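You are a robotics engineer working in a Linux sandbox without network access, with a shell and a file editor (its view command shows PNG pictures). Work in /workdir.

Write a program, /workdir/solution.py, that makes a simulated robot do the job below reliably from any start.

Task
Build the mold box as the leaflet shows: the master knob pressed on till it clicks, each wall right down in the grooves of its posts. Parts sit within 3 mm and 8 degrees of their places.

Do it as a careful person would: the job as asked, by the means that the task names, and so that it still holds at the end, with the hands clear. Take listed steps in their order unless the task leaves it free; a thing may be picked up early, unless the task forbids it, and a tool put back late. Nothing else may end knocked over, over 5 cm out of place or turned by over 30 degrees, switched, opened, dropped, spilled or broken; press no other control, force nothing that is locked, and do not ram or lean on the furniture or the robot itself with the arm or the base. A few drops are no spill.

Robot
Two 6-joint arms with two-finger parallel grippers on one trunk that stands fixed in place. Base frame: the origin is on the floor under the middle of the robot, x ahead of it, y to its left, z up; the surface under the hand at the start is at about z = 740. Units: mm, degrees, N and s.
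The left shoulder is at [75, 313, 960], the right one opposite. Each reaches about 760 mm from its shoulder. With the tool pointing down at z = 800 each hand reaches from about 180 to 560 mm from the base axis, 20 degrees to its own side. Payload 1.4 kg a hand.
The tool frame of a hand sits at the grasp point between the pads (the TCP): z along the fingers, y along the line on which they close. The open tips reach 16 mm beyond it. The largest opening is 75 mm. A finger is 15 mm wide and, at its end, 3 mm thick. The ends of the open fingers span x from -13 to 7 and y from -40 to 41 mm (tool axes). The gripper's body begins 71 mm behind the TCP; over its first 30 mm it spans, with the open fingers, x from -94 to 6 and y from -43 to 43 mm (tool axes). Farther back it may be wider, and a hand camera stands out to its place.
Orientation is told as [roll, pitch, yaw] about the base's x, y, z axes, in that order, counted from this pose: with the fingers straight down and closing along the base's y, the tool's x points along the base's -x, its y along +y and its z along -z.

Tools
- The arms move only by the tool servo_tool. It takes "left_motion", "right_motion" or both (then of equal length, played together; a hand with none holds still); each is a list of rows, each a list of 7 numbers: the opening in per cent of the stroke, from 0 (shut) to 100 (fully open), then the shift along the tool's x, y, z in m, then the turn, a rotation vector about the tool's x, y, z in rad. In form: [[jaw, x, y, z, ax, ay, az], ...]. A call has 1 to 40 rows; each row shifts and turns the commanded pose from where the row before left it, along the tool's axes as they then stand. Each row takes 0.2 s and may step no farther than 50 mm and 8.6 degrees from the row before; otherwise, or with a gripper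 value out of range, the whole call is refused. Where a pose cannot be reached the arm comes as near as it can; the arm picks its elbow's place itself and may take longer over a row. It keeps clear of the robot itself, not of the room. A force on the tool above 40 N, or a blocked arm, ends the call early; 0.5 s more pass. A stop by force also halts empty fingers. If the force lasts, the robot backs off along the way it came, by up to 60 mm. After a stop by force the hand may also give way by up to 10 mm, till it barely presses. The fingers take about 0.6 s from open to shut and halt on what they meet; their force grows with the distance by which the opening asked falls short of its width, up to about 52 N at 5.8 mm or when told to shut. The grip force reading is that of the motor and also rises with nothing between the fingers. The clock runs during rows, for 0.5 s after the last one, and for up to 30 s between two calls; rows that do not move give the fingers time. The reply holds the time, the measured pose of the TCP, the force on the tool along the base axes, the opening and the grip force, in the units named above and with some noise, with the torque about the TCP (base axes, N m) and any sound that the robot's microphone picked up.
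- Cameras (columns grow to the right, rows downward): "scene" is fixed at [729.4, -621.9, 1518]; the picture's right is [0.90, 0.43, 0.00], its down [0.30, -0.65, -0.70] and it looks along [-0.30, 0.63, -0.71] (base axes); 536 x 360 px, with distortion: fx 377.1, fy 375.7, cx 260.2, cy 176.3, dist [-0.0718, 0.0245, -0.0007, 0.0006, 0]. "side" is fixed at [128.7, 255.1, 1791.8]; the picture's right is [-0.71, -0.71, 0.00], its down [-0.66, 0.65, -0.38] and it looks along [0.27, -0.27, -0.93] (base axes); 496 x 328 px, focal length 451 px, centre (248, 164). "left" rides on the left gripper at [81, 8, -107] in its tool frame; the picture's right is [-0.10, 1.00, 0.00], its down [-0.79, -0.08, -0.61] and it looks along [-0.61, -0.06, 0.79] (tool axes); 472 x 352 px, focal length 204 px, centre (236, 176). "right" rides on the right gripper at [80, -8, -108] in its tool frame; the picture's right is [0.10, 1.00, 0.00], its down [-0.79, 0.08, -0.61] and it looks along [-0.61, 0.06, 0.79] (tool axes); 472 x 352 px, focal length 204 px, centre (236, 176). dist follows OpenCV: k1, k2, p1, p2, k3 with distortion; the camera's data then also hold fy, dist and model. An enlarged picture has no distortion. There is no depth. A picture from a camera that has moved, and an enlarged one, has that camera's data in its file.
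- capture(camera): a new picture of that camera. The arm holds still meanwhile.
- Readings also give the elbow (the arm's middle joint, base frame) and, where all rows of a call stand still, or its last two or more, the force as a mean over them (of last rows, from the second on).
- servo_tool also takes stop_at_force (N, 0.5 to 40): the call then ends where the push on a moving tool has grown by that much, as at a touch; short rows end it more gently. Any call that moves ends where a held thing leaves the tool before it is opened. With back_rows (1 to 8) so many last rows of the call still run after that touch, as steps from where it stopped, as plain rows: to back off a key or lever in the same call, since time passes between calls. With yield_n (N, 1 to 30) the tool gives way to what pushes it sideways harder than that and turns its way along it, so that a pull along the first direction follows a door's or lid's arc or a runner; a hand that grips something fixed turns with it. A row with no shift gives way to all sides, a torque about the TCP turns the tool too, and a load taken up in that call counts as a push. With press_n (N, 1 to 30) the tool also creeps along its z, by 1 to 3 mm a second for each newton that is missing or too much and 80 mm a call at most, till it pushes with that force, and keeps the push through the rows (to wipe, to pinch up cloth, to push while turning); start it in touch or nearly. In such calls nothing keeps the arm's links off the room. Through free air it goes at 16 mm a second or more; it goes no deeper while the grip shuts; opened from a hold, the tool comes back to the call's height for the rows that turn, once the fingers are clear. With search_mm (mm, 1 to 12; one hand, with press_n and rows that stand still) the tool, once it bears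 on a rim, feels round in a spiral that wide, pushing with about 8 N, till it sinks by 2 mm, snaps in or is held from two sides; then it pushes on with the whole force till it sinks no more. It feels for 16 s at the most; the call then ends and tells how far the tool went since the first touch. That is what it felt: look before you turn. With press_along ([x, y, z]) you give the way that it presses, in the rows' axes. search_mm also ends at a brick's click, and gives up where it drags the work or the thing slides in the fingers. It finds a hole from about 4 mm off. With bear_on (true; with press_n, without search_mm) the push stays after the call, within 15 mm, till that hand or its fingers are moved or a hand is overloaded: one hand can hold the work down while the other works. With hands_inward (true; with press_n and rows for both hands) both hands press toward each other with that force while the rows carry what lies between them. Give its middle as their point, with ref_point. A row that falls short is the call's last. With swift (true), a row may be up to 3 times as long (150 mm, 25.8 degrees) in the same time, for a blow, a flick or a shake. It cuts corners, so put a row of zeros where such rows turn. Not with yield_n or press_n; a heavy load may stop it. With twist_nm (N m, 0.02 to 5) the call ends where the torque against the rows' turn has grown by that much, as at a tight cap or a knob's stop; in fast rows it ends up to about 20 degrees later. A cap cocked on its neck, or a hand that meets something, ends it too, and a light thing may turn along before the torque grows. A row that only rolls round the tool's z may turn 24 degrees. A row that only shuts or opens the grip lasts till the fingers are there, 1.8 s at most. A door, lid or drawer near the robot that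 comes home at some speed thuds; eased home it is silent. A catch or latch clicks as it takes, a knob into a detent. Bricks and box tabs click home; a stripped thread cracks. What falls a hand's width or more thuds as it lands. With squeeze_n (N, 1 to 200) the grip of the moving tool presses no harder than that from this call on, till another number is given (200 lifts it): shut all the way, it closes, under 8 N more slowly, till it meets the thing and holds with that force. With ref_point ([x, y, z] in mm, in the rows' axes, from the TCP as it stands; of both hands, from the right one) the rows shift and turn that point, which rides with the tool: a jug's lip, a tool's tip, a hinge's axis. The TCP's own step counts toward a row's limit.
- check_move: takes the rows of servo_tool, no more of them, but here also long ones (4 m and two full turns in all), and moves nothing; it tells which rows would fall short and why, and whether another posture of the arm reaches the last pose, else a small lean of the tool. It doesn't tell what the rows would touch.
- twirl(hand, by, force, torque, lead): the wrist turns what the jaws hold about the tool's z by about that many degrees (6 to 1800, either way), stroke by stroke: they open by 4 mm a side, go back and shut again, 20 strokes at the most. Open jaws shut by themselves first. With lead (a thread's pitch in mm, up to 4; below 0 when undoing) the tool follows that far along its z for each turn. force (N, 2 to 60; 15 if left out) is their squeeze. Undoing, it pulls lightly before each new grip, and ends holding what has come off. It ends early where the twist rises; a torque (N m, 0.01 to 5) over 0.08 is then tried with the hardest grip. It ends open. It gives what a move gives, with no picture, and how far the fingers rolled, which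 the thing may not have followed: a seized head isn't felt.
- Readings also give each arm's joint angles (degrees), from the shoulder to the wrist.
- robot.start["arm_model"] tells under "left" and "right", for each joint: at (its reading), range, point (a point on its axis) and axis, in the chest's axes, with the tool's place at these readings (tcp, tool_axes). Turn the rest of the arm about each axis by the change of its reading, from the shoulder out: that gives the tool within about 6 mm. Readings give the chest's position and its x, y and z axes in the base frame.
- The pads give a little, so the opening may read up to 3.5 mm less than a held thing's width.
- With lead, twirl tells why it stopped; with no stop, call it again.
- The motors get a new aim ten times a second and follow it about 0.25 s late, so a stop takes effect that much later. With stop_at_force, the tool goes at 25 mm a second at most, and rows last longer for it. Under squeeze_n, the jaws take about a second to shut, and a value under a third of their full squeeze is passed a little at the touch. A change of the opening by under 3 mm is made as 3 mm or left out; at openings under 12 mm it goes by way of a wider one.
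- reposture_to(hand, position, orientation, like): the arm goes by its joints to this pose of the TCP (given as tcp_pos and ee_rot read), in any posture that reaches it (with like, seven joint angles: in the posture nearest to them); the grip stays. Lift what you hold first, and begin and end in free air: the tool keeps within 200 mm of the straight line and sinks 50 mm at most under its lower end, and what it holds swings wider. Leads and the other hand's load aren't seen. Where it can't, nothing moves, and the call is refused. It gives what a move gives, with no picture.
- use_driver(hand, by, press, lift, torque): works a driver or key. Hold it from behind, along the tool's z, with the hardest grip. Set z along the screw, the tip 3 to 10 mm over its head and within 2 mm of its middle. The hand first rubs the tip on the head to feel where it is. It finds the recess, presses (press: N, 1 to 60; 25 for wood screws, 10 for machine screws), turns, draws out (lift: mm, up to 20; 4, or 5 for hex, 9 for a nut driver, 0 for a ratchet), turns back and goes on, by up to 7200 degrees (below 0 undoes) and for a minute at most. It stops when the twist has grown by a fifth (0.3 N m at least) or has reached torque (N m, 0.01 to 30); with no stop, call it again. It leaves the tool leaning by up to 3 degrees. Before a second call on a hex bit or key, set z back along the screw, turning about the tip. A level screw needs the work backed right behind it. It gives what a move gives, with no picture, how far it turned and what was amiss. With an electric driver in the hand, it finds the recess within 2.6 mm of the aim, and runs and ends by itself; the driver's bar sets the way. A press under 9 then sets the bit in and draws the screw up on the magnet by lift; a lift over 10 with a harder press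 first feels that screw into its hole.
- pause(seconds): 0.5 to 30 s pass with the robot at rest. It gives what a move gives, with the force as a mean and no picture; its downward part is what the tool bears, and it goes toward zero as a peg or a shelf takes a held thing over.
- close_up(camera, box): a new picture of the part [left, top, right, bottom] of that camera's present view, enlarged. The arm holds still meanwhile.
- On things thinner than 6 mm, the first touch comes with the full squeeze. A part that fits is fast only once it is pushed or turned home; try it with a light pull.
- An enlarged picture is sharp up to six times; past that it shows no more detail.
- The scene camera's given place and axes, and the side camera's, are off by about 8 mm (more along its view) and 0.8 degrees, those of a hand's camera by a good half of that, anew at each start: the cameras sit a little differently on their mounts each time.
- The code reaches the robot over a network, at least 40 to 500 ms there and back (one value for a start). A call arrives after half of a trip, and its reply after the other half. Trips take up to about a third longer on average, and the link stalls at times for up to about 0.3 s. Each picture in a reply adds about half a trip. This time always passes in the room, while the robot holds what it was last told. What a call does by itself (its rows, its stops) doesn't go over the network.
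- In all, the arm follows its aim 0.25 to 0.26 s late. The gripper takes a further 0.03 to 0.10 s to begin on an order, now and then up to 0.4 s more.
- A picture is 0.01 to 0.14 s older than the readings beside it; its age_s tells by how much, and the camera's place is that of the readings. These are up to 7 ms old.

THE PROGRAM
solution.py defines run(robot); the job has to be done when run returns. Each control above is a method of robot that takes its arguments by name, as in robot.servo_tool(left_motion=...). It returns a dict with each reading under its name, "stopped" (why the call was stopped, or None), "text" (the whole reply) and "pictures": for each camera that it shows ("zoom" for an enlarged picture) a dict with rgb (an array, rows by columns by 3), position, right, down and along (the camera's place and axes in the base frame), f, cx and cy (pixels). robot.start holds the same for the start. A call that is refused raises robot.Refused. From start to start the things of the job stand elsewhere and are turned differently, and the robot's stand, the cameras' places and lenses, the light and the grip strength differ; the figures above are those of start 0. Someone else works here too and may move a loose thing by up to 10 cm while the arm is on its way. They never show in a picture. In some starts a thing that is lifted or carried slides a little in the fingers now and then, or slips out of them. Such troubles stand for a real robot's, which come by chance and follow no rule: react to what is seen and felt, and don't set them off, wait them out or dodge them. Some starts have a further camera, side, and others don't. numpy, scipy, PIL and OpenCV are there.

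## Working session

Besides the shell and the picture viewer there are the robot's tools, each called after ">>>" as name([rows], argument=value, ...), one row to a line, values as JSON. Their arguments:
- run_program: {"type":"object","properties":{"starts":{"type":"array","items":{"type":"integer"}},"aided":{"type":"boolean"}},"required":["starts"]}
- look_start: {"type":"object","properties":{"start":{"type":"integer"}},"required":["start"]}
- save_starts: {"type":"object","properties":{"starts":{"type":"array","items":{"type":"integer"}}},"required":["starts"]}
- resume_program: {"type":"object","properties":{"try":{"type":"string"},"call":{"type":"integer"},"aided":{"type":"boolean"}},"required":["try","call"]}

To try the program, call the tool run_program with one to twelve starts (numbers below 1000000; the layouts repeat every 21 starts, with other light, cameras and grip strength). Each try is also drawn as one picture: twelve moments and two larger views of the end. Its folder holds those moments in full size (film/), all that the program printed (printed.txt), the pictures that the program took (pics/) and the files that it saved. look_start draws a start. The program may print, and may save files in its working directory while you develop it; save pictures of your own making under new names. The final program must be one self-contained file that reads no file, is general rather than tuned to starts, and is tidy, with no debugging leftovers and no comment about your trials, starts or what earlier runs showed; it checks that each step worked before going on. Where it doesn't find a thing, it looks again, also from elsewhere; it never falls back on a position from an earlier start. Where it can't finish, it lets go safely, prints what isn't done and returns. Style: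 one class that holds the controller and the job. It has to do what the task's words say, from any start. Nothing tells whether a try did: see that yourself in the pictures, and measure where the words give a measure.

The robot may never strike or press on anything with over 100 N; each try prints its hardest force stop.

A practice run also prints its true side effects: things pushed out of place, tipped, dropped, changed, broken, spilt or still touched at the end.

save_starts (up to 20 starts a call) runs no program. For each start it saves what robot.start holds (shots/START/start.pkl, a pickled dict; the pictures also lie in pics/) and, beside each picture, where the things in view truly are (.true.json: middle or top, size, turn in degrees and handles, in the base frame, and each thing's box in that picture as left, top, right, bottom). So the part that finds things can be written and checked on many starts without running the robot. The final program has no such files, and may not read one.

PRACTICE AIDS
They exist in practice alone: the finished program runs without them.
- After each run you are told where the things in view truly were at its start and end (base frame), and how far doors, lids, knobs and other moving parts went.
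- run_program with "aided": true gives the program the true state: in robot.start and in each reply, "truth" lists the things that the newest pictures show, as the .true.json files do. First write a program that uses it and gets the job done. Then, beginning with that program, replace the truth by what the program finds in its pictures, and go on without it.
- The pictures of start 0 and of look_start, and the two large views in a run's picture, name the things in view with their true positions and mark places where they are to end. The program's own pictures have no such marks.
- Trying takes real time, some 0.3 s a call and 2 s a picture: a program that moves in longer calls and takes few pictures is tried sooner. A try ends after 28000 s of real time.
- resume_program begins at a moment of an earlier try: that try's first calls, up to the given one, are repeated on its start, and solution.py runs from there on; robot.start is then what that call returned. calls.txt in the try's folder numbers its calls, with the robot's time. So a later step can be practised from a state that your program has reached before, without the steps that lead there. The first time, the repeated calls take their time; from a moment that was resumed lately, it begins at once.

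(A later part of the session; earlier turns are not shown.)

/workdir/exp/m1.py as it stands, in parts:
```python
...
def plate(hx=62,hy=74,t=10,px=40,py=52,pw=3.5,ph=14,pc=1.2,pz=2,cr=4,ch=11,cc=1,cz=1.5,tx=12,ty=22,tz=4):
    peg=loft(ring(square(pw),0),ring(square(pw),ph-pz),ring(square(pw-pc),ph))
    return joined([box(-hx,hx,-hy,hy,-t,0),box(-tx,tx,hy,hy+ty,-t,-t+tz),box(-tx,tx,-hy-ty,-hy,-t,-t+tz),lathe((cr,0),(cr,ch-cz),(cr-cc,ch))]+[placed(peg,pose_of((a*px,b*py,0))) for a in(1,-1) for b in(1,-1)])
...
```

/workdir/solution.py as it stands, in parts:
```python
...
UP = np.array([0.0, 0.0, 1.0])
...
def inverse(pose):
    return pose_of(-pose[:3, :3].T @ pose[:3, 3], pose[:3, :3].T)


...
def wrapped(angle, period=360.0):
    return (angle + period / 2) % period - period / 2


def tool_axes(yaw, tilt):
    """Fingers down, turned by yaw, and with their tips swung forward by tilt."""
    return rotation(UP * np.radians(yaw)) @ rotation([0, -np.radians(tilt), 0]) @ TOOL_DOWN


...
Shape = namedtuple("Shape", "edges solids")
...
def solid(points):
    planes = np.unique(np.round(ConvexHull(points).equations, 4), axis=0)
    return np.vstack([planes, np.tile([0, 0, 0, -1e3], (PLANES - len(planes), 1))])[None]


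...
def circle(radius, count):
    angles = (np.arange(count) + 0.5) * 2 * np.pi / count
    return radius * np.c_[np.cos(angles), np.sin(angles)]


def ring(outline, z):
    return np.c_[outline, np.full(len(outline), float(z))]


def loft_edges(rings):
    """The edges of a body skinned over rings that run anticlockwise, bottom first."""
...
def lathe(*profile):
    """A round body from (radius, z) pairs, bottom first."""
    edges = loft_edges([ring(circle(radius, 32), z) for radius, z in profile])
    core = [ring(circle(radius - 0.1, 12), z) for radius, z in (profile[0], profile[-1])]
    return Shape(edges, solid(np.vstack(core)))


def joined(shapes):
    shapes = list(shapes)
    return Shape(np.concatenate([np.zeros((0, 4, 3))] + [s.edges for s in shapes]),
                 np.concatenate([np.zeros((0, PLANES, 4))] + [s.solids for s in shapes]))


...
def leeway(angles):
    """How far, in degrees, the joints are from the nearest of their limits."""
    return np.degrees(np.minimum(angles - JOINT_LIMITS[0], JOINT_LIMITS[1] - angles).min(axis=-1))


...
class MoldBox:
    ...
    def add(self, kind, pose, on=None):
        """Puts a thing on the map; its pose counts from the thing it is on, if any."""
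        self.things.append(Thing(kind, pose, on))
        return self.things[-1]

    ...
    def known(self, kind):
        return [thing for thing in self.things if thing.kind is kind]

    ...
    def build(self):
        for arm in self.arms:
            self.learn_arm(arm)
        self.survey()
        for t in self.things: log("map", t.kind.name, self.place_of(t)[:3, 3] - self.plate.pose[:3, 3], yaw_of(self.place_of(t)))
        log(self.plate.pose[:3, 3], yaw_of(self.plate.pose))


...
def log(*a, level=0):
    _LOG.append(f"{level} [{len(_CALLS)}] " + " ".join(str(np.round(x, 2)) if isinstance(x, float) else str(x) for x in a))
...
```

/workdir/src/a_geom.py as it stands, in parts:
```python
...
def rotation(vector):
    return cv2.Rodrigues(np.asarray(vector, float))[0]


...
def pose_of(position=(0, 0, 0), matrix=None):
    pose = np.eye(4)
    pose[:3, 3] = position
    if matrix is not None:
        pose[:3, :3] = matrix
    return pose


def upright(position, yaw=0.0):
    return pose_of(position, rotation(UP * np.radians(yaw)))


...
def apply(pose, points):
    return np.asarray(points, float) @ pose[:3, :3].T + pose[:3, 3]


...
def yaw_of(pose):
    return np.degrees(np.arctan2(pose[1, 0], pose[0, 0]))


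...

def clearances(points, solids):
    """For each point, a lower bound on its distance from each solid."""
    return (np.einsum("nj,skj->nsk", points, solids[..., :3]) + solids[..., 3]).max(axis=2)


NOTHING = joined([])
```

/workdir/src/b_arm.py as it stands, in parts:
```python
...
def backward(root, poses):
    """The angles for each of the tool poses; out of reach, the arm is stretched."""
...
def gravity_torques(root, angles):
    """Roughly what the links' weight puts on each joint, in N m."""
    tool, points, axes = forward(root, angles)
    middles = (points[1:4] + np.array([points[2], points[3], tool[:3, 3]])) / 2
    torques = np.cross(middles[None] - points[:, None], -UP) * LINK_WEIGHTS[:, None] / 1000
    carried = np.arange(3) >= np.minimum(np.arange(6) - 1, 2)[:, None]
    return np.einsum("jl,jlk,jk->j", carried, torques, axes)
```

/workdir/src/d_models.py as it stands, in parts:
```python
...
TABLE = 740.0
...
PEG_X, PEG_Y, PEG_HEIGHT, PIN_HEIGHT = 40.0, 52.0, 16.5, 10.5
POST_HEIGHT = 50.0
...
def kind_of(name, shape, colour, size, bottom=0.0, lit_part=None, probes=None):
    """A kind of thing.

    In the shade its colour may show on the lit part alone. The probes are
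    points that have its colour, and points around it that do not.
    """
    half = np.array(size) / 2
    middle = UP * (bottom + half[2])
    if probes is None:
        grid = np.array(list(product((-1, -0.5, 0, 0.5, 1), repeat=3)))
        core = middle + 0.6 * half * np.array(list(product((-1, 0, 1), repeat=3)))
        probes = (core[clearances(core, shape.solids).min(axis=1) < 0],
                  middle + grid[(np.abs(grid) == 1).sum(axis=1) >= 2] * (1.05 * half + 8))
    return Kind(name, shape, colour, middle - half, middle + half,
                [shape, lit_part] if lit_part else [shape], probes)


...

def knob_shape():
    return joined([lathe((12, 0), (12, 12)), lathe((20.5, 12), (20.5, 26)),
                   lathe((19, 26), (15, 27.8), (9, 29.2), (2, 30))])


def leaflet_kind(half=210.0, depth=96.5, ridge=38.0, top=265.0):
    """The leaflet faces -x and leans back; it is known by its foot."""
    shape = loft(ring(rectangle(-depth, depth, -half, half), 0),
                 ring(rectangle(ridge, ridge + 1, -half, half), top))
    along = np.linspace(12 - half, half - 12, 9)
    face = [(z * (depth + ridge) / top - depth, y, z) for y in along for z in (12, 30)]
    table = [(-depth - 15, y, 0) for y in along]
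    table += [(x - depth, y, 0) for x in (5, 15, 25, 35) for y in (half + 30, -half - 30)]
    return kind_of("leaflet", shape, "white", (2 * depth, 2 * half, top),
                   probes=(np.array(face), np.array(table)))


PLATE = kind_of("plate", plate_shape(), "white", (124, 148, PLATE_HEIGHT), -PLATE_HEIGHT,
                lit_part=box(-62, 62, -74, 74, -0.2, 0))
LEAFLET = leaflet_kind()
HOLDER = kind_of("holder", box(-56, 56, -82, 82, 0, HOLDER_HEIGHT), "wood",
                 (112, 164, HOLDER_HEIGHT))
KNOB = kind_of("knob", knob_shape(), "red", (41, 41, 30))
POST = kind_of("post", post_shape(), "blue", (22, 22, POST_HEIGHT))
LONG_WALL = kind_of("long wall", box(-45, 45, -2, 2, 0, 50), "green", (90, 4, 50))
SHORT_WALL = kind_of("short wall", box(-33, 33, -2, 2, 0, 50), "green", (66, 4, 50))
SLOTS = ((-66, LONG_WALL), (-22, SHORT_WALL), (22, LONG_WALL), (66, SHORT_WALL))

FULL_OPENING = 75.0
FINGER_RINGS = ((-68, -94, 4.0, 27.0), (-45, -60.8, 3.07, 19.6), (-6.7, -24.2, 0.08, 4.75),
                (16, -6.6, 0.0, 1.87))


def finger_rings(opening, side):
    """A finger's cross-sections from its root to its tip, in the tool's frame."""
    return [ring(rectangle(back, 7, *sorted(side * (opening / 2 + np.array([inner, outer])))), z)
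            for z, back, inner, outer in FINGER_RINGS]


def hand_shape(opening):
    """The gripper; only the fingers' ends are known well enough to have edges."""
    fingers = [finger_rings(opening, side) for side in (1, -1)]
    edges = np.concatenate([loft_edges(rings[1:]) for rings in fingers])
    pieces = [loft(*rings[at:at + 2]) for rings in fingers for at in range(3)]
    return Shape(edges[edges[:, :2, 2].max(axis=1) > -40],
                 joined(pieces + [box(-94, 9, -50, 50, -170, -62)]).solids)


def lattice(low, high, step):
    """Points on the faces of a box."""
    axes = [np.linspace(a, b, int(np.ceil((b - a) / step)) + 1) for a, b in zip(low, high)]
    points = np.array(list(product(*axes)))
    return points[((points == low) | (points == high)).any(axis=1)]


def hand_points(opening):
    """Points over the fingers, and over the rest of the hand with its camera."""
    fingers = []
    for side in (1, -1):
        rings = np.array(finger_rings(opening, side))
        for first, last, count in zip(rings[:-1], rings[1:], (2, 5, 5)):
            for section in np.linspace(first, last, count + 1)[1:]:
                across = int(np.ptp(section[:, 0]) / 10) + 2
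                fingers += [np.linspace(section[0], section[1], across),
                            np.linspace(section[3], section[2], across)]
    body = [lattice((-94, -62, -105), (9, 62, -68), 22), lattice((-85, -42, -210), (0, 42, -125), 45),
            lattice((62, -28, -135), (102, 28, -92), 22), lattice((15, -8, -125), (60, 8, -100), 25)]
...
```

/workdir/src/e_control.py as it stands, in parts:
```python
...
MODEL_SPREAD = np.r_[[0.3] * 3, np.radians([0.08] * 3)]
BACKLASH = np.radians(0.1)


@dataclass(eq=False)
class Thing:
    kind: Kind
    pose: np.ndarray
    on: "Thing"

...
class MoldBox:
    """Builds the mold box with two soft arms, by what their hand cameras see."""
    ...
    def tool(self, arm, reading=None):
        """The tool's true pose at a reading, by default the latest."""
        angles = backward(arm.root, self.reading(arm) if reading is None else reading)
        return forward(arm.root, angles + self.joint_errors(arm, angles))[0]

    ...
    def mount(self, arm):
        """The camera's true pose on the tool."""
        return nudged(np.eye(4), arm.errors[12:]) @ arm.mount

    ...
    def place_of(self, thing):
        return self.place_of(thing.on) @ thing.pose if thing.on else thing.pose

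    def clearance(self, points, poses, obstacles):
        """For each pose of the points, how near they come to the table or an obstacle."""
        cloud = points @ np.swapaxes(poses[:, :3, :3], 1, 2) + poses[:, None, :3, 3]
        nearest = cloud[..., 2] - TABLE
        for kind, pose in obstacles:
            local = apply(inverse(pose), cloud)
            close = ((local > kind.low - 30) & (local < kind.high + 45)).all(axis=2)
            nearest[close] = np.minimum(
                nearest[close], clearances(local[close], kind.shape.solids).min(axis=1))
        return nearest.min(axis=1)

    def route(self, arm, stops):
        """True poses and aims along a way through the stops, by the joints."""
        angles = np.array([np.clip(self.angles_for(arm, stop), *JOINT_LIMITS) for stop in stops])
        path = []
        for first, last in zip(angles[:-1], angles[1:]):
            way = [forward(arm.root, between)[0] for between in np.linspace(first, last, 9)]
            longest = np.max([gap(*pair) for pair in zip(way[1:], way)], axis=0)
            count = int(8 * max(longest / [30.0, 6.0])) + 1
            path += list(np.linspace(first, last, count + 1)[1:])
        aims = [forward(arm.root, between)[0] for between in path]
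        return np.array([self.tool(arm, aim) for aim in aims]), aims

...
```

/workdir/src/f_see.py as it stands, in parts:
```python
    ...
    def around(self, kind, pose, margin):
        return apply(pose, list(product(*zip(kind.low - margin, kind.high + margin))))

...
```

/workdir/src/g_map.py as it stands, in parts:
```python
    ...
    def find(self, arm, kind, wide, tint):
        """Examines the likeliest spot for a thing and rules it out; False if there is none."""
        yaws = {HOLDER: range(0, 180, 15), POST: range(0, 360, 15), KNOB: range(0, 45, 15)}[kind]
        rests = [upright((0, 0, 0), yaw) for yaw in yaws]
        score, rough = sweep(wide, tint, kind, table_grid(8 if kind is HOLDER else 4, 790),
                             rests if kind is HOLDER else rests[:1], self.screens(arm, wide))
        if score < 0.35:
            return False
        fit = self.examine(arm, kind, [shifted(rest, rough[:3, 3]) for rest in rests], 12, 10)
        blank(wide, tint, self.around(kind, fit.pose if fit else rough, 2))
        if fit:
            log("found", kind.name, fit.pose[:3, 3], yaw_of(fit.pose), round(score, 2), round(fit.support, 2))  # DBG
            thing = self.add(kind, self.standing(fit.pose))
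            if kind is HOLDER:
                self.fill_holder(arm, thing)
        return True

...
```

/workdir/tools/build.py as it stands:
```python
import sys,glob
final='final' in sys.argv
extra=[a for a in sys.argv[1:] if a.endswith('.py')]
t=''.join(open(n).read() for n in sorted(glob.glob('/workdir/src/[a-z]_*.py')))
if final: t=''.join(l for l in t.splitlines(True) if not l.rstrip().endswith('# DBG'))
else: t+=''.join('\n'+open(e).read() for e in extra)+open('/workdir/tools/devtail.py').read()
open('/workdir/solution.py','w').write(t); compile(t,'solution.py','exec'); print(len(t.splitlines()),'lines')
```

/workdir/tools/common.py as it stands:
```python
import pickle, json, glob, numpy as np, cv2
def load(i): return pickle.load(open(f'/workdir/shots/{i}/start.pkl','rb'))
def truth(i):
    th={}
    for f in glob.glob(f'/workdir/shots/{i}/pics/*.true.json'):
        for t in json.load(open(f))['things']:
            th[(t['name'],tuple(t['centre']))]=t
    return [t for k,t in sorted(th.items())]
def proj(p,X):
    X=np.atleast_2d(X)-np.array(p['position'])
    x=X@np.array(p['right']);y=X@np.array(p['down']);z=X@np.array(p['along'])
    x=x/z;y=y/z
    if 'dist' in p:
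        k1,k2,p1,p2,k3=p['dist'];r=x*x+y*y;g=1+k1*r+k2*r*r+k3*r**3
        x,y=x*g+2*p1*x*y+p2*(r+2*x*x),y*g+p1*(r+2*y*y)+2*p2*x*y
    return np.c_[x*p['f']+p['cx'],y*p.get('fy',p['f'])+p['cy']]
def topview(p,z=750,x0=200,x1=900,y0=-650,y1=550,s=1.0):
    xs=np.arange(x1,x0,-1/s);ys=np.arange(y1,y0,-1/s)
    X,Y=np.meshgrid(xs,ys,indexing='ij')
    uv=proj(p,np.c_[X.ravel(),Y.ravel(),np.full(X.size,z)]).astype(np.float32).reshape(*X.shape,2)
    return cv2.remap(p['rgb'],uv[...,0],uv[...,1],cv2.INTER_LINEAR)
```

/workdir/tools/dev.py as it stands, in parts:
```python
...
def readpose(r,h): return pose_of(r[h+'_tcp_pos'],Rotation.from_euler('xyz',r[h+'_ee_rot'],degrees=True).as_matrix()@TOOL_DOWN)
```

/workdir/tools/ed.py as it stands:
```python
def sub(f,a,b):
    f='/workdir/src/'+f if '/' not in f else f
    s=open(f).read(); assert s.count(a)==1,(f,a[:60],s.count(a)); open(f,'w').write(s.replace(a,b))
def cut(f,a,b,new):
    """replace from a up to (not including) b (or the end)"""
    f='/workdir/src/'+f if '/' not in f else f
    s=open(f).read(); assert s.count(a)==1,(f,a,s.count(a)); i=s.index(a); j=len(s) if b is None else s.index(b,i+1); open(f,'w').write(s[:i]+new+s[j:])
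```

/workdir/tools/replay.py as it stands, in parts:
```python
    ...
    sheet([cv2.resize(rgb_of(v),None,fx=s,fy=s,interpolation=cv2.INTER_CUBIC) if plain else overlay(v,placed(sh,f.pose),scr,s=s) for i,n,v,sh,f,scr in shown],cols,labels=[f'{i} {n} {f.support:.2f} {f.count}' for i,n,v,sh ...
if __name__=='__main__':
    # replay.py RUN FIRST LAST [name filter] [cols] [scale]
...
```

```bash
cd /workdir && cat > exp/m6.py <<'E'
import sys; sys.path.insert(0,'/workdir/tools')
from dev import *
for run in ['009_start0','009_start1','009_start11','009_start13','012_start19']:
    d='/workdir/runs/'+run
    if not os.path.exists(d+'/calls.pkl'): print(run,os.listdir(d)); continue
    start,calls=pickle.load(open(d+'/calls.pkl','rb'))
    for h in ('right','left'):
        x,y,_=start['arm_model'][h]['point'][0]
        chest=pose_of(start["chest position"], np.array(start["chest axes"]).T)
        root=upright(apply(chest,(x,y,0))); aim=readpose(start,h)
        for n,kw,r in calls:
            if n=='servo_tool' and h+'_motion' in kw:
                qs=[backward(root,aim)]
                for row in kw[h+'_motion']:
                    aim=aim@pose_of(np.array(row[1:4])*1000,rotation(row[4:])); qs.append(backward(root,aim))
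                qs=np.degrees(qs); q=np.degrees(backward(root,readpose(r,h)))
                print(run[-2:],h[0],'lag',q-qs[-1],'dq',np.round(qs[-1]-qs[max(0,len(qs)-3)],1),'tq',np.round(gravity_torques(root,np.radians(q))[1:5],1),r[h+'_contact_force'])
E
python3 exp/m6.py
```

```text
009_start0 ['film', 'calls.txt', 'solution.py', 'pics.pkl', 'printed.txt', 'pics', 'log.pkl', 'film.png']
009_start1 ['film', 'calls.txt', 'solution.py', 'pics.pkl', 'printed.txt', 'pics', 'log.pkl', 'film.png']
009_start11 ['film', 'calls.txt', 'solution.py', 'pics.pkl', 'printed.txt', 'pics', 'log.pkl', 'film.png']
009_start13 ['film', 'calls.txt', 'solution.py', 'pics.pkl', 'printed.txt', 'pics', 'log.pkl', 'film.png']
19 r lag [-0.28 -0.3   0.52 -0.12  0.18  0.03] dq [ 3.8  0.9 -2.  -0.5 -0.2 -2.6] tq [6.8 4.6 0.2 0. ] [4.2, 1.7, 2.8]
19 r lag [-0.29  0.06 -0.41  0.57 -0.03  0.06] dq [-0.  -0.5  9.9 -9.4 -0.   0. ] tq [ 9.3  5.   0.5 -0. ] [4.6, 6.5, 2.7]
19 r lag [ 0.07 -0.33  0.84 -0.47 -0.2  -0.3 ] dq [-1.5  1.5 -0.  -0.5  2.6  6.6] tq [10.8  4.9  0.4 -0.2] [3.9, 1.4, 2.2]
19 r lag [-0.01 -0.61 -0.54  0.76  0.04  0.37] dq [-0.   2.3  5.9 -8.2  0.   0. ] tq [ 8.9  5.1  0.8 -0. ] [1.0, 1.0, 2.3]
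19 r lag [-0.33 -0.86  1.39 -0.87  0.28  0.39] dq [ 1.2  3.6 -6.7  5.3 -2.4 -5.8] tq [11.2  4.8  0.4  0.1] [5.5, 6.8, 0.4]
19 r lag [ 0.43  0.44 -0.49  0.61 -0.17 -0.26] dq [-2.6 -5.4  6.4 -3.8  1.2  3.5] tq [5.7 5.4 0.9 0. ] [-4.1, -2.2, -2.2]
19 r lag [ 0.1  -0.23 -0.73  0.42 -0.11  0.26] dq [ 0.1  3.1 -2.9  5.4  0.7 -0.5] tq [ 6.9  4.7  0.3 -0. ] [0.2, 0.3, 1.7]
19 r lag [ 0.45  0.29 -0.23  0.05 -0.49 -0.37] dq [ 0.  -0.7  9.8 -9.2  0.  -0. ] tq [ 5.   4.5 -0.   0.1] [2.0, -0.7, 1.7]
19 r lag [-0.02 -0.05 -0.23  0.42  0.14  0.28] dq [ 3.9  0.9 -1.5 -0.5 -0.4 -2.8] tq [ 6.9  4.7  0.3 -0. ] [-3.0, -1.7, -1.3]
19 r lag [ 0.21  0.64 -0.87  0.86  0.25 -0.07] dq [-0.1 -3.8  6.3 -8.  -0.7  0.5] tq [5.8 5.4 0.9 0. ] [2.4, 2.9, 2.8]
19 r lag [ 0.38 -0.04 -0.04  0.17 -0.28 -0.52] dq [-0.  -1.1 10.5 -9.4  0.   0. ] tq [ 5.6  4.4 -0.1 -0. ] [1.9, 0.9, 1.5]
19 r lag [ 0.31 -0.33  0.35  0.36 -0.22 -0.29] dq [-1.2  1.1 -1.7 -5.1  0.5  1.1] tq [ 6.8  4.9  0.5 -0. ] [-2.9, 1.0, -2.0]
19 r lag [-0.11  0.35 -0.3   0.3   0.24  0.16] dq [  0.   -3.8  15.6 -10.   -0.   -0. ] tq [ 8.7  4.4 -0.  -0. ] [7.7, 5.4, 3.1]
19 r lag [ 0.07  0.74 -0.58  0.52  0.15  0.29] dq [-3.9 -1.6  2.4 -1.3 -0.1 -0.4] tq [ 6.7  4.7  0.2 -0. ] [3.3, -1.2, 1.3]
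19 l lag [-0.13  0.04  0.01  0.33  0.39  0.15] dq [-3.2 -4.   4.8 -1.7 -0.6  3.3] tq [ 4.8  4.4 -0.1 -0.1] [1.8, 1.5, 2.1]
19 l lag [ 0.19  0.01 -0.14  0.22 -0.28 -0.03] dq [-4.2  1.  -1.6 -0.5  0.4  3. ] tq [ 6.8  4.6  0.2 -0. ] [-2.3, 0.6, -0.9]
19 l lag [ 0.19 -0.38 -0.64  0.82  0.24  0.29] dq [-0.   1.2  7.8 -8.9  0.  -0. ] tq [ 6.8  5.   0.5 -0. ] [0.7, -0.6, 2.6]
19 l lag [ 0.45 -0.4  -0.12 -0.05 -0.7  -0.62] dq [-1.4  2.3  0.2 -1.3  2.7  6.7] tq [ 8.4  4.9  0.4 -0.1] [2.8, -2.0, 2.2]
19 l lag [-0.18 -0.32 -0.58  0.82  0.34  0.18] dq [ 0.   3.3  5.1 -8.3 -0.  -0. ] tq [ 6.4  4.8  0.8 -0. ] [0.1, -0.2, 1.9]
19 l lag [-0.16 -0.27  0.17 -0.25  0.36  0.41] dq [ 1.4  1.9 -3.   3.4 -2.5 -6.1] tq [8.  4.9 0.4 0.1] [0.3, -0.1, -0.6]
19 l lag [ 0.28  0.18 -0.11 -1.49 -0.29 -0.11] dq [-0.3  3.5 -5.9  4.5  0.6 -5.1] tq [10.3  4.6  0.2  0. ] [-8.7, 2.6, -5.6]
19 l lag [ 0.34  0.23  0.06  0.04 -0.34 -0.35] dq [-0.4 -3.6  4.4 -2.9  1.3  5.6] tq [ 5.7  5.4  0.9 -0.1] [0.8, 1.3, -0.3]
19 l lag [ 0.16 -0.08 -0.27  0.11  0.21 -0.11] dq [-0.1  3.1 -2.9  5.3 -0.7  0.5] tq [ 6.9  4.7  0.3 -0. ] [4.0, -2.2, 3.8]
19 l lag [ 0.15 -0.14 -0.1   0.    0.21 -0.1 ] dq [ 0.  0. -0. -0. -0. -0.] tq [ 6.9  4.7  0.3 -0. ] [1.8, 0.8, 1.2]
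19 l lag [ 0.06  0.58 -0.33  0.08 -0.34  0.06] dq [ 0.1 -3.9  6.3 -8.   0.7 -0.5] tq [ 5.7  5.4  0.9 -0.1] [1.5, -2.8, 2.6]
19 l lag [ 0.15  0.56 -0.49  0.23  0.03 -0.18] dq [ 0.  -1.1 10.5 -9.4 -0.  -0. ] tq [ 5.6  4.5 -0.1 -0. ] [3.2, -0.8, 1.7]
19 l lag [ 0.02 -0.1  -0.05  0.41  0.08  0.06] dq [ 1.2  1.1 -1.6 -5.  -0.5 -1.1] tq [6.8 4.9 0.5 0. ] [-4.6, -0.3, -3.2]
19 l lag [ 0.07  0.29 -0.39  0.29 -0.32 -0.21] dq [-0.  -3.8 15.7 -9.8 -0.   0. ] tq [ 8.7  4.4 -0.   0. ] [8.1, -6.0, 2.8]
19 l lag [ 0.09  0.42 -0.28  0.26 -0.27 -0.64] dq [ 3.9 -1.6  2.4 -1.3  0.1  0.4] tq [ 6.7  4.7  0.2 -0. ] [3.7, 0.5, 1.5]
19 l lag [-0.14  0.7  -0.73  0.39  0.21  0.08] dq [ 0.  -0.7  9.8 -9.2 -0.   0. ] tq [ 5.   4.5 -0.  -0.1] [1.5, 0.5, 3.1]
```

```bash
cd /workdir && cat > tmp/p1.py <<'E'
import sys; sys.path.insert(0,'/workdir/tools')
from ed import *
cut('d_models.py','def knob_shape():','def leaflet_kind','''def knob_shape():
    """The knob's head has eight flats, the first of them towards +x."""
    corners = np.radians(np.add.outer(np.arange(0, 360, 45), [-16.25, 16.25]).ravel())
    outline = 20.95 * np.c_[np.cos(corners), np.sin(corners)]
    head = Shape(loft_edges([ring(outline, 12), ring(outline, 26)]),
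                 lathe((20.3, 12), (20.3, 26)).solids)
    dome = [ring(circle(radius, 32), z) for radius, z in ((19, 26), (15, 27.8), (9, 29.2), (2, 30))]
    return joined([lathe((12, 0), (12, 12)), head,
                   Shape(loft_edges(dome)[32:], solid(ring(circle(17, 12), 26).tolist() + [[0, 0, 30]]))])


''')
cut('d_models.py','SLOTS = (','FULL_OPENING','''SLOTS = ((-66, LONG_WALL), (-22, SHORT_WALL), (22, LONG_WALL), (66, SHORT_WALL))

# The places on the plate, in the order of building: the poses that will do, and how high
# over the plate a part's foot first meets what it goes onto or into.
Site = namedtuple("Site", "kind poses entry")


def site(kind, x, y, yaws, entry):
    return Site(kind, np.array([upright((x, y, 0), yaw) for yaw in yaws]), entry)


STEPS = (
    [site(KNOB, 0, 0, np.arange(0, 360, 7.5), PIN_HEIGHT)],
    [site(POST, PEG_X, -PEG_Y, [90], PEG_HEIGHT), site(POST, PEG_X, PEG_Y, [180], PEG_HEIGHT)],
    [site(POST, -PEG_X, -PEG_Y, [0], PEG_HEIGHT), site(POST, -PEG_X, PEG_Y, [270], PEG_HEIGHT)],
    [site(LONG_WALL, PEG_X, 0, [90, 270], POST_HEIGHT)],
    [site(LONG_WALL, -PEG_X, 0, [90, 270], POST_HEIGHT)],
    [site(SHORT_WALL, 0, y, [0, 180], POST_HEIGHT) for y in (PEG_Y, -PEG_Y)],
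)

# A grasp is the tool's pose on a part, the part's width there, and what speaks against it.
Grasps = namedtuple("Grasps", "poses widths drawbacks")


def grasps_of(width, yaws, spots, tilts=range(-20, 66, 5)):
    """Each spot is the TCP's distance back from the part's middle, its height and a drawback."""
    rows = [(upright((0, 0, 0), yaw) @ pose_of((-back, 0, z), tool_axes(0, tilt)), width, drawback)
            for yaw, (back, z, drawback), tilt in product(yaws, spots, tilts)]
    return Grasps(*map(np.array, zip(*rows)))


WALL_SPOTS = ((0, 38, 0.0), (10, 38, 0.3), (-10, 38, 0.5), (20, 40, 1.0))
GRASPS = {
    KNOB: grasps_of(40.3, range(0, 360, 45), ((2, 21, 0.0), (8, 25, 1.0))),
    POST: grasps_of(22.0, range(0, 360, 90), ((0, 38, 0.0), (7, 44, 1.0), (10, 50, 3.0))),
    LONG_WALL: grasps_of(4.0, (0, 180), WALL_SPOTS),
    SHORT_WALL: grasps_of(4.0, (0, 180), WALL_SPOTS),
}

''')
E
python3 tmp/p1.py && cat > src/h_plan.py <<'E'

    # -- Planning -----------------------------------------------------------

    def strain(self, arm, tools):
        """What speaks against each tool pose, and the way down to it; infinite out of reach."""
        free = np.inf
        for height in (0, STAND_OFF):
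            raised = tools + pose_of(UP * height) - np.eye(4)
            angles = backward(arm.root, raised) - arm.errors[:6] - arm.errors[6:12] * USUAL_TORQUES
            free = np.minimum(free, leeway(angles))
        camera = tools[:, :3, :3] @ arm.mount[:3, 3]
        steepness = np.degrees(np.arcsin(camera[:, 2] / np.linalg.norm(camera, axis=1)))
        cost = (np.maximum(18 - free, 0) / 10) ** 2 + ((steepness - 35) / 30) ** 2
        return np.where(free > 0.5, cost, np.inf)

    def grasp_costs(self, kind, poses, obstacles, spare):
        """The cost of each grasp by each arm, for each pose of a part, the jaws spare mm wider."""
        grasps = GRASPS[kind]
        tools = (poses[:, None] @ grasps.poses).reshape(-1, 4, 4)
        widths = np.tile(grasps.widths, len(poses))
        costs = np.array([self.strain(arm, tools) for arm in self.arms])
        for width in np.unique(widths):
            rows = np.flatnonzero(np.isfinite(costs).any(axis=0) & (widths == width))
            rows = rows[np.argsort(costs[:, rows].min(axis=0))]
            room = self.room(tools[rows], min(width + spare, FULL_OPENING), obstacles)
            costs[:, rows] += np.where(room > 1, (np.maximum(8 - room, 0) / 4) ** 2, np.inf)
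        return costs.reshape(2, len(poses), -1).transpose(1, 0, 2) + grasps.drawbacks / 2

    def room(self, tools, opening, obstacles):
        """How much room the hand has at each pose and on its way down to it."""
        fingers, body = hand_points(opening)
        room = np.full(len(tools), np.inf)
        for points, margin, heights in ((body, 4, (0,)), (fingers, 0, (0, 20))):
            for height in heights:
                free = room > 0
                raised = tools[free] + pose_of(UP * height) - np.eye(4)
                room[free] = np.minimum(room[free], self.clearance(points, raised, obstacles) - margin)
        return room

    def stages(self, obstacles):
        """Upright poses on free spots of the table, where a part can be taken anew."""
        x, y = np.meshgrid(np.arange(330, 520, 30), np.arange(-360, 361, 30))
        spots = np.c_[x.ravel(), y.ravel(), np.full(x.size, TABLE)]
        room = np.full(len(spots), 120.0)
        for kind, pose in obstacles:
            local = apply(inverse(pose), spots)[:, :2]
            outside = np.maximum(np.maximum(kind.low[:2] - local, local - kind.high[:2]), 0)
            room = np.minimum(room, np.linalg.norm(outside, axis=1))
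        chosen = [spots[np.argmax(room - 0.15 * np.hypot(spots[:, 0] - 400, spots[:, 1] - y))]
                  for y in (-180, 0, 180)]
        return np.array([upright(spot, yaw) for spot in np.unique(chosen, axis=0)
                         for yaw in range(0, 360, 30)])

    def destinations(self, kind, sites, thing=None):
        """Where a part may go next, with the cost from there on for each arm and grasp."""
        obstacles = self.obstacles(thing)
        places = [(site, pose) for site in sites for pose in site.poses]
        goals = self.plate.pose @ np.array([pose for _, pose in places])
        costs = self.grasp_costs(kind, goals, obstacles, RELEASE_SPARE)
        if kind in (POST, KNOB):
            stages = self.stages(obstacles)
            staged = self.grasp_costs(kind, stages, obstacles, PICK_SPARE)
            onward = (staged + costs.min(axis=0)).min(axis=(1, 2))
            places += [(None, stage) for stage in stages]
            costs = np.concatenate([costs, staged + onward[:, None, None] + REGRASP_COST])
        return places, costs

    def plan(self, sites):
        """The part to take next for one of the sites, with the arm and the grasp."""
        kind = sites[0].kind
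        loose = [thing for thing in self.known(kind) if thing.on is not self.plate]
        onward = self.destinations(kind, sites)[1].min(axis=0)
        best = (np.inf, None, None, None)
        for thing in loose:
            costs = onward + self.grasp_costs(kind, self.place_of(thing)[None],
                                              self.obstacles(thing), PICK_SPARE)[0]
            index, grasp = np.unravel_index(costs.argmin(), costs.shape)
            if costs.min() < best[0]:
                best = (costs.min(), thing, self.arms[index], grasp)
        log("plan", kind.name, best[0], best[2] and best[2].name, best[3])  # DBG
        return best[1:]
E
python3 - <<'E'
import sys; sys.path.insert(0,'/workdir/tools')
from ed import *
sub('e_control.py','BACKLASH = np.radians(0.1)\n','''BACKLASH = np.radians(0.1)
DEAD_BAND = np.radians([0.2, 0.45, 0.55, 0.5, 0.27, 0.3])
USUAL_TORQUES = np.array([0, 9.0, 5.0, 0.5, 0, 0])

STAND_OFF = 50.0
PICK_SPARE, RELEASE_SPARE = 18.0, 12.0
REGRASP_COST = 3.0
''')
E
cat > exp/m7.py <<'E'
# offline planning on the true layouts
import sys; sys.path.insert(0,'/workdir/tools')
import subprocess; subprocess.run(['python3','/workdir/tools/build.py'])
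exec(open('/workdir/solution.py').read())
from common import load,truth
import time
PY={0:50,1:45,2:-3,3:-60,4:0,5:0,6:112,7:100,8:95,9:16,10:38,11:-52,12:54,13:-112,14:42,15:55,16:92,17:10,18:53,19:98,20:40}
def world(i):
    job=MoldBox(SimpleNamespace(start=load(i)))
    job.plate=job.add(PLATE,upright((565 if i==18 else 520,PY[i],750.5)))
    T=truth(i); seen=set()
    for t in T:
        k=(t['name'],tuple(np.round(np.array(t['centre'])/5)))
        if k in seen: continue
        seen.add(k); c=np.array(t['centre'],float); yaw=t.get('yaw',t.get('turn',0))
        if 'post' in t['name']: job.add(POST,upright((c[0],c[1],740),yaw))
        elif 'knob' in t['name']: job.add(KNOB,upright((c[0],c[1],740),yaw))
        elif 'holder' in t['name']:
            h=job.add(HOLDER,upright((c[0],c[1],740),yaw))
            for y,kind in SLOTS: job.add(kind,pose_of((0,y,4)),h)
    job.add(LEAFLET,upright((job.plate.pose[0,3]+315,PY[i]-130,740)))
    return job
def desc(tool):
    z=tool[:3,2]; y=tool[:3,1]; h=np.degrees(np.arctan2(y[1],y[0]))-90; f=np.array([np.cos(np.radians(h)),np.sin(np.radians(h)),0])
    return f'{wrapped(h):.0f}/{np.degrees(np.arctan2(z@f,-z[2])):.0f}'
if __name__=='__main__':
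  print(truth(0)[0])
  for i in map(int,sys.argv[1:]) if len(sys.argv)>1 else range(21):
    job=world(i); out=[]; t0=time.time()
    for sites in STEPS:
        sites=list(sites)
        while sites:
            thing,arm,g=job.plan(sites)
            if thing is None: out.append(sites[0].kind.name+' FAIL'); 
            if thing is None:
                s=sites.pop(0); job.add(s.kind,s.poses[0],job.plate); continue
            cost=float(_LOG[-1].split()[-3]); G=GRASPS[thing.kind].poses[g]
            places,c=job.destinations(thing.kind,sites,thing); site,pose=places[c[:,job.arms.index(arm),g].argmin()]
            a=desc(job.place_of(thing)@G)
            thing.pose,thing.on=pose,job.plate if site else None
            out.append(f"{thing.kind.name[0]}{arm.name[0].upper()} {a}>{desc(job.place_of(thing)@G)}{'' if site else '*'} ({cost:.0f})")
            if site: sites=[s for s in sites if s is not site]
    print(i,f'{time.time()-t0:.0f}s',' '.join(out))
E
python3 exp/m7.py 0 19
```

```text
1217 lines
{'name': 'corner post', 'centre': [370.0, -3.0, 765.0], 'size': [22.0, 22.0, 50.0], 'yaw': 109.0, 'tilt': 0, 'foot_top_z': [740.0, 790.0], 'box': [2, 149, 36, 173]}
0 38s kR 21/25>22/25 (1) pL -71/20>0/20 (0) pR -8/30>0/30 (0) pR 11/20>90/20 (0) pR 91/20>0/20* (4) pL 0/20>-90/20 (1) lL -72/35>-90/35 (3) lL -72/5>-90/5 (2) sL -72/30>0/30 (1) sL -72/30>0/30 (1)
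19 32s kL -48/25>-22/25 (1) pL 10/20>0/20 (0) pR 58/40>0/40 (2) pR 13/45>90/45 (3) post FAIL lL 56/30>-90/30 (3) lL 56/5>-90/5 (2) sL 56/30>0/30 (1) sL 56/30>0/30 (1)
```

```bash
cd /workdir && python3 - <<'E'
import sys; sys.path.insert(0,'/workdir/tools')
from ed import *
cut('a_geom.py','def clearances(','NOTHING =','''def clearances(points, solids):
    """For each point, a lower bound on its distance from the nearest of the solids."""
    heights = solids[..., :3] @ points.T + solids[..., 3:]
    return heights.max(axis=1).min(axis=0)


''')
sub('d_models.py','clearances(core, shape.solids).min(axis=1) < 0','clearances(core, shape.solids) < 0')
cut('e_control.py','    def clearance(','    def route(','''    def clearance(self, points, poses, obstacles, enough=16.0):
        """For each pose of the points, how near they come to the table or an obstacle."""
        x, y, z = np.float32(np.swapaxes(poses[:, :3], 0, 1)) @ np.float32(ring(points, 1).T)
        nearest = np.minimum(z.min(axis=1) - TABLE, enough)
        for kind, pose in obstacles:
            corners = self.around(kind, pose, enough)
            low, high = corners.min(axis=0), corners.max(axis=0) + UP * PEG_HEIGHT * (kind is PLATE)
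            close = np.nonzero((z < high[2]) & (x > low[0]) & (x < high[0])
                               & (y > low[1]) & (y < high[1]))
            local = apply(inverse(pose), np.c_[x[close], y[close], z[close]])
            np.minimum.at(nearest, close[0], clearances(local, kind.shape.solids))
        return nearest

''')
sub('h_plan.py','''            rows = rows[np.argsort(costs[:, rows].min(axis=0))]
''','')
sub('h_plan.py','room[free] = np.minimum(room[free], self.clearance(points, raised, obstacles) - margin)','''nearest = self.clearance(points, raised, obstacles, 8 + margin)
                room[free] = np.minimum(room[free], nearest - margin)''')
sub('d_models.py','np.arange(0, 360, 7.5)','range(0, 360, 15)')
E
python3 -c "
import numpy as np; print(np.__version__)"; python3 -m cProfile -s tottime exp/m7.py 0 | head -16
```

```text
2.3.5
1220 lines
{'name': 'corner post', 'centre': [370.0, -3.0, 765.0], 'size': [22.0, 22.0, 50.0], 'yaw': 109.0, 'tilt': 0, 'foot_top_z': [740.0, 790.0], 'box': [2, 149, 36, 173]}
0 4s kR 21/25>30/25 (1) pL -71/20>0/20 (0) pR -8/30>0/30 (0) pR 11/20>90/20 (0) pR 91/20>0/20* (3) pL 0/20>-90/20 (0) lL -72/35>-90/35 (3) lL -72/5>-90/5 (2) sL -72/20>0/20 (0) sL -72/25>0/25 (0)
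         772194 function calls (757277 primitive calls) in 5.275 seconds

   Ordered by: internal time

   ncalls  tottime  percall  cumtime  percall filename:lineno(function)
      150    2.235    0.015    4.021    0.027 <string>:794(clearance)
     1748    1.233    0.001    1.233    0.001 {method 'nonzero' of 'numpy.ndarray' objects}
     1704    0.236    0.000    0.276    0.000 <string>:172(clearances)
      200    0.147    0.001    0.171    0.001 <string>:205(backward)
    12919    0.107    0.000    0.107    0.000 {method 'reduce' of 'numpy.ufunc' objects}
    64/62    0.106    0.002    0.109    0.002 {built-in method _imp.create_dynamic}
      363    0.066    0.000    0.066    0.000 {built-in method marshal.loads}
        1    0.063    0.063    0.063    0.063 {built-in method posix.waitpid}
```

```bash
cd /workdir && python3 exp/m7.py | tail -21
```

```text
0 5s kR 21/25>30/25 (1) pL -71/20>0/20 (0) pR -8/30>0/30 (0) pR 11/20>90/20 (0) pR 91/20>0/20* (3) pL 0/20>-90/20 (0) lL -72/35>-90/35 (3) lL -72/5>-90/5 (2) sL -72/20>0/20 (0) sL -72/25>0/25 (0)
1 5s kR -9/25>15/25 (1) pR 70/30>0/30 (0) pL -114/35>0/35 (1) pR 85/20>90/20 (0) pR 16/30>30/30* (3) pL 30/20>-90/20 (0) lL -78/35>-90/35 (3) lL -78/5>-90/5 (2) sL -78/20>0/20 (0) sL -78/25>0/25 (0)
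2 4s kR 12/25>45/25 (1) pR 72/25>0/25 (0) pR 37/40>0/40 (1) pR 30/20>0/20 (0) pR -37/25>0/25 (0) lL -57/45>-90/45 (2) lL -57/20>-90/20 (0) sL -57/20>0/20 (0) sL -57/35>0/35 (1)
3 4s kR -59/20>-45/20 (1) pR -26/30>90/30 (0) pR 106/30>0/30 (0) pR -25/30>60/30* (3) pR -30/20>90/20 (0) pR 51/50>0/50 (4) lR 89/35>90/35 (3) lL -91/25>-90/25 (2) sL -91/25>0/25 (0) sL -91/45>0/45 (3)
4 4s kR 11/40>90/40 (3) pR -104/25>0/25 (0) pR -61/40>0/40 (1) pR -27/20>0/20 (0) pR -35/25>90/25 (0) lR 79/50>90/50 (2) lL -101/20>-90/20 (0) sL -101/20>0/20 (0) sL 79/30>0/30 (3)
5 4s kR -18/45>-30/45 (9) pR 75/40>0/40 (1) pR -58/40>90/40 (1) pR 59/20>90/20 (0) pR 42/30>0/30* (3) pL 0/20>-90/20 (0) lR 63/45>90/45 (4) lL 63/20>-90/20 (2) sL 63/20>0/20 (0) sL 63/30>0/30 (1)
6 5s kL -27/25>-45/25 (1) pR -2/40>0/40 (1) pR -39/20>60/20* (3) pL -120/20>0/20 (0) pR -44/25>0/25 (0) pR 33/50>0/50 (3) lL -77/30>-90/30 (0) lL -77/20>-90/20 (0) sL -77/20>0/20 (0) sL -77/20>0/20 (0)
7 6s kR 52/35>30/35 (2) pL -53/25>0/25 (0) pL -77/30>-90/30 (0) pR 39/25>-30/25* (3) pL -30/20>-90/20 (0) pR 24/50>0/50* (6) pL 0/20>-90/20 (0) lL -58/30>-90/30 (3) lL -58/5>-90/5 (2) sL -58/20>0/20 (0) sL -58/20>0/20 (0)
8 5s kR 4/30>45/30 (1) pL -119/20>0/20 (0) pR 66/40>0/40 (1) pR -49/45>90/45 (2) pR 35/40>-30/40* (4) pL -30/20>-90/20 (0) lL 73/30>-90/30 (0) lL 73/20>-90/20 (0) sL 73/20>0/20 (0) sL 73/20>0/20 (0)
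9 4s kR 43/50>-30/50 (6) pR -13/25>0/25 (0) pR 32/45>0/45 (2) pR 13/20>90/20 (0) pR 36/30>90/30 (0) lL 55/45>-90/45 (4) lL 55/10>-90/10 (2) sL 55/20>0/20 (0) sL 55/30>0/30 (0)
10 4s kR -34/25>45/25 (1) pR -77/30>0/30 (0) pL -27/35>-90/35 (1) pR -27/30>90/30 (0) pR 25/35>90/35 (1) lL 54/40>-90/40 (1) lL 54/20>-90/20 (0) sL 54/20>0/20 (0) sL 54/25>0/25 (0)
11 5s kR -27/35>-15/35 (2) pR -11/20>0/20 (0) pR 100/30>0/30 (1) pR 51/20>90/20 (0) pR 40/50>-30/50* (5) pR 150/20>90/20 (0) lR 60/35>90/35 (3) lL 60/25>-90/25 (2) sL 60/25>0/25 (0) short wall FAIL
12 4s kR 54/25>30/25 (1) pL -85/20>0/20 (0) pR -56/30>0/30 (0) pR -89/20>90/20 (0) pR 24/35>90/35 (1) lL -65/35>-90/35 (3) lL -65/5>-90/5 (2) sL -65/20>0/20 (0) sL -65/25>0/25 (0)
13 5s kR -59/20>-60/20 (1) pR 20/20>0/20 (0) pR 88/25>0/25 (1) pR 0/25>0/25 (1) pR -85/35>90/35 (2) lR 88/30>90/30 (3) lL -92/35>-90/35 (3) sL -92/35>0/35 (1) short wall FAIL
14 3s kR -23/25>30/25 (1) pL -40/25>0/25 (0) pR -52/45>90/45 (2) pR 72/20>90/20 (0) pR 33/35>90/35 (1) lL -90/40>-90/40 (3) lL -90/10>-90/10 (2) sL -90/20>0/20 (0) sL -90/25>0/25 (0)
15 5s kR -14/25>45/25 (1) pL -49/30>-90/30 (0) pR 74/35>0/35 (1) pR -65/20>90/20 (0) pR 13/30>0/30* (3) pL 0/20>-90/20 (0) lL -84/35>-90/35 (3) lL -84/5>-90/5 (2) sL -84/20>0/20 (0) sL -84/25>0/25 (0)
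16 5s knob FAIL pL -87/25>0/25 (0) pR 41/20>-30/20* (3) pL -30/20>0/20 (0) pR 14/20>0/20 (0) pR 33/20>0/20* (3) pL 0/20>-90/20 (0) lL -57/30>-90/30 (1) lL -57/20>-90/20 (0) sL -57/20>0/20 (0) sL -57/20>0/20 (0)
17 4s kR -31/20>15/20 (1) pR -23/40>90/40 (1) pR 89/45>0/45 (2) pR -49/20>90/20 (0) pR 26/25>0/25 (1) lL -72/45>-90/45 (4) lL -72/10>-90/10 (2) sL -72/20>0/20 (0) sL -72/30>0/30 (0)
18 3s kR 27/35>60/35 (2) pL -29/30>0/30 (0) pR 103/40>0/40 (2) pR 25/30>90/30 (0) pR -7/45>0/45 (2) long wall FAIL lL -95/20>-90/20 (2) sL -95/20>0/20 (0) sL -95/35>0/35 (1)
19 3s kL -48/25>45/25 (1) pL 10/20>0/20 (0) pR 58/40>0/40 (1) pR 13/50>90/50 (2) post FAIL lL 56/30>-90/30 (0) lL 56/20>-90/20 (0) sL 56/20>0/20 (0) sL 56/20>0/20 (0)
20 2s kR 38/25>15/25 (1) pR -70/30>0/30 (0) pR 18/50>0/50 (2) pR -30/35>90/35 (1) pR 76/25>0/25 (1) lL 71/40>-90/40 (3) lL 71/10>-90/10 (2) sL 71/20>0/20 (0) sL 71/25>0/25 (0)
```

```bash
cd /workdir && cat > exp/m8.py <<'E'
exec(open('/workdir/exp/m7.py').read().split("if __name__")[0])
def table(job,pose,heads,tilts,z,back=0,obst=None,op=30):
    for arm in job.arms:
        for h in heads:
            tools=np.array([pose_of(pose[:3,3]+UP*z-back*np.array([np.cos(np.radians(h)),np.sin(np.radians(h)),0]),tool_axes(h,t)) for t in tilts])
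            fr=[leeway(backward(arm.root,tools+pose_of(UP*hh)-np.eye(4))-arm.errors[6:12]*USUAL_TORQUES) for hh in (0,50)]
            if fr[0].max()>-8: print(arm.name[0],h,'free',np.round(fr[0]).astype(int),'up',np.round(fr[1]).astype(int),'room',np.round(job.room(tools,op,obst or [])).astype(int))
tilts=np.arange(20,91,10); print(tilts)
job=world(18); print('far wall 18'); table(job,job.plate.pose@upright((40,0,0)),(90,-90),tilts,38)
job=world(13); print('short 13'); table(job,job.plate.pose@upright((0,-52,0)),(0,),tilts,38)
print([ (t.kind.name,job.place_of(t)[:2,3]) for t in job.things if 'wall' in t.kind.name])
job=world(16); k=job.known(KNOB)[0]; print('knob 16',k.pose[:3,3],yaw_of(k.pose)); table(job,k.pose,range(-45,61,15),tilts,25,8,job.obstacles(k)[:-1],58)
job=world(19); k=max(job.known(POST),key=lambda t:t.pose[0,3]); print('post 19',k.pose[:3,3],yaw_of(k.pose)); table(job,k.pose,[wrapped(yaw_of(k.pose),90)+a for a in (-90,0,90)],tilts,50,10,job.obstacles(k)[:-1],40)
E
python3 exp/m8.py
```

```text
1220 lines
[20 30 40 50 60 70 80 90]
far wall 18
r 90 free [-9 -9 -9 -9 -9  4 19 16] up [-9 -9 -9 -9 -9  3 19 16] room [  8   8   8   8   2 -20 -40 -58]
l -90 free [-9 -9 -9 -9  4 19 11  5] up [-9 -9 -9 -9 -9 17 11  5] room [  8   8   8   8   2 -20 -40 -58]
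short 13
r 0 free [ 56  74  66  55  44  23   2 -18] up [ 47  64  68  57  48  33  11 -10] room [  8   8   8   8   2 -20 -40 -58]
l 0 free [-9 -9 -9 -9 18 33 32 29] up [-9 -9 -9 -9 16 33 32 29] room [  8   8   8   8   2 -20 -40 -58]
[('long wall', array([472.04, 114.3 ])), ('short wall', array([516.01, 112.77])), ('long wall', array([559.99, 111.23])), ('short wall', array([603.96, 109.7 ]))]
knob 16 [657. -34. 740.] 164.0
r -30 free [-9 -9 -9 -9 -9 14 22 19] up [-9 -9 -9 -9 -9 16 22 19] room [  8   8   8  -9 -21 -43 -63 -81]
r -15 free [-9 -9 -9 13 32 42 38 27] up [-9 -9 -9  9 32 42 38 29] room [  8   8   8  -9 -21 -43 -63 -81]
r 0 free [-9 -9 -9 32 46 49 36 19] up [-9 -9 -9 30 47 57 40 22] room [  8   8   8   2 -21 -43 -63 -81]
r 15 free [-9 -9 13 39 52 48 30 15] up [-9 -9  7 38 53 54 35 18] room [  8   8   8   2 -21 -43 -63 -81]
r 30 free [-9 -9 14 39 53 48 30 14] up [-9 -9  9 38 54 53 35 18] room [  8   0  -6  -8 -21 -43 -63 -81]
r 45 free [-9 -9  2 34 48 50 34 18] up [-9 -9 -9 32 49 57 39 21] room [  8   0  -8  -8 -21 -43 -63 -81]
r 60 free [-9 -9 -9 18 36 45 41 25] up [-9 -9 -9 16 36 45 41 28] room [  8   4   5   2 -21 -43 -63 -81]
l -45 free [-9 -9 -9 13 35 45 39 24] up [-9 -9 -9 11 36 48 44 27] room [  8   8   8  -9 -21 -43 -63 -81]
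l -30 free [-9 -9 -9 19 39 46 37 21] up [-9 -9 -9 17 39 51 41 25] room [  8   8   8  -9 -21 -43 -63 -81]
l -15 free [-9 -9 -9 14 36 45 39 23] up [-9 -9 -9 12 36 48 43 26] room [  8   8   8  -9 -21 -43 -63 -81]
l 0 free [-9 -9 -9 -9 24 36 38 29] up [-9 -9 -9 -9 24 39 46 32] room [  8   8   8   2 -21 -43 -63 -81]
l 15 free [-9 -9 -9 -9 -9 12 22 18] up [-9 -9 -9 -9 -9 16 27 28] room [  8   8   8   2 -21 -43 -63 -81]
post 19 [ 758. -108.  740.] -160.0
r 20.0 free [-9 -9 -9 -9 11 30 38 33] up [-9 -9 -9 -9  9 32 41 36] room [  8   8   8   8   4 -18 -38 -56]
```

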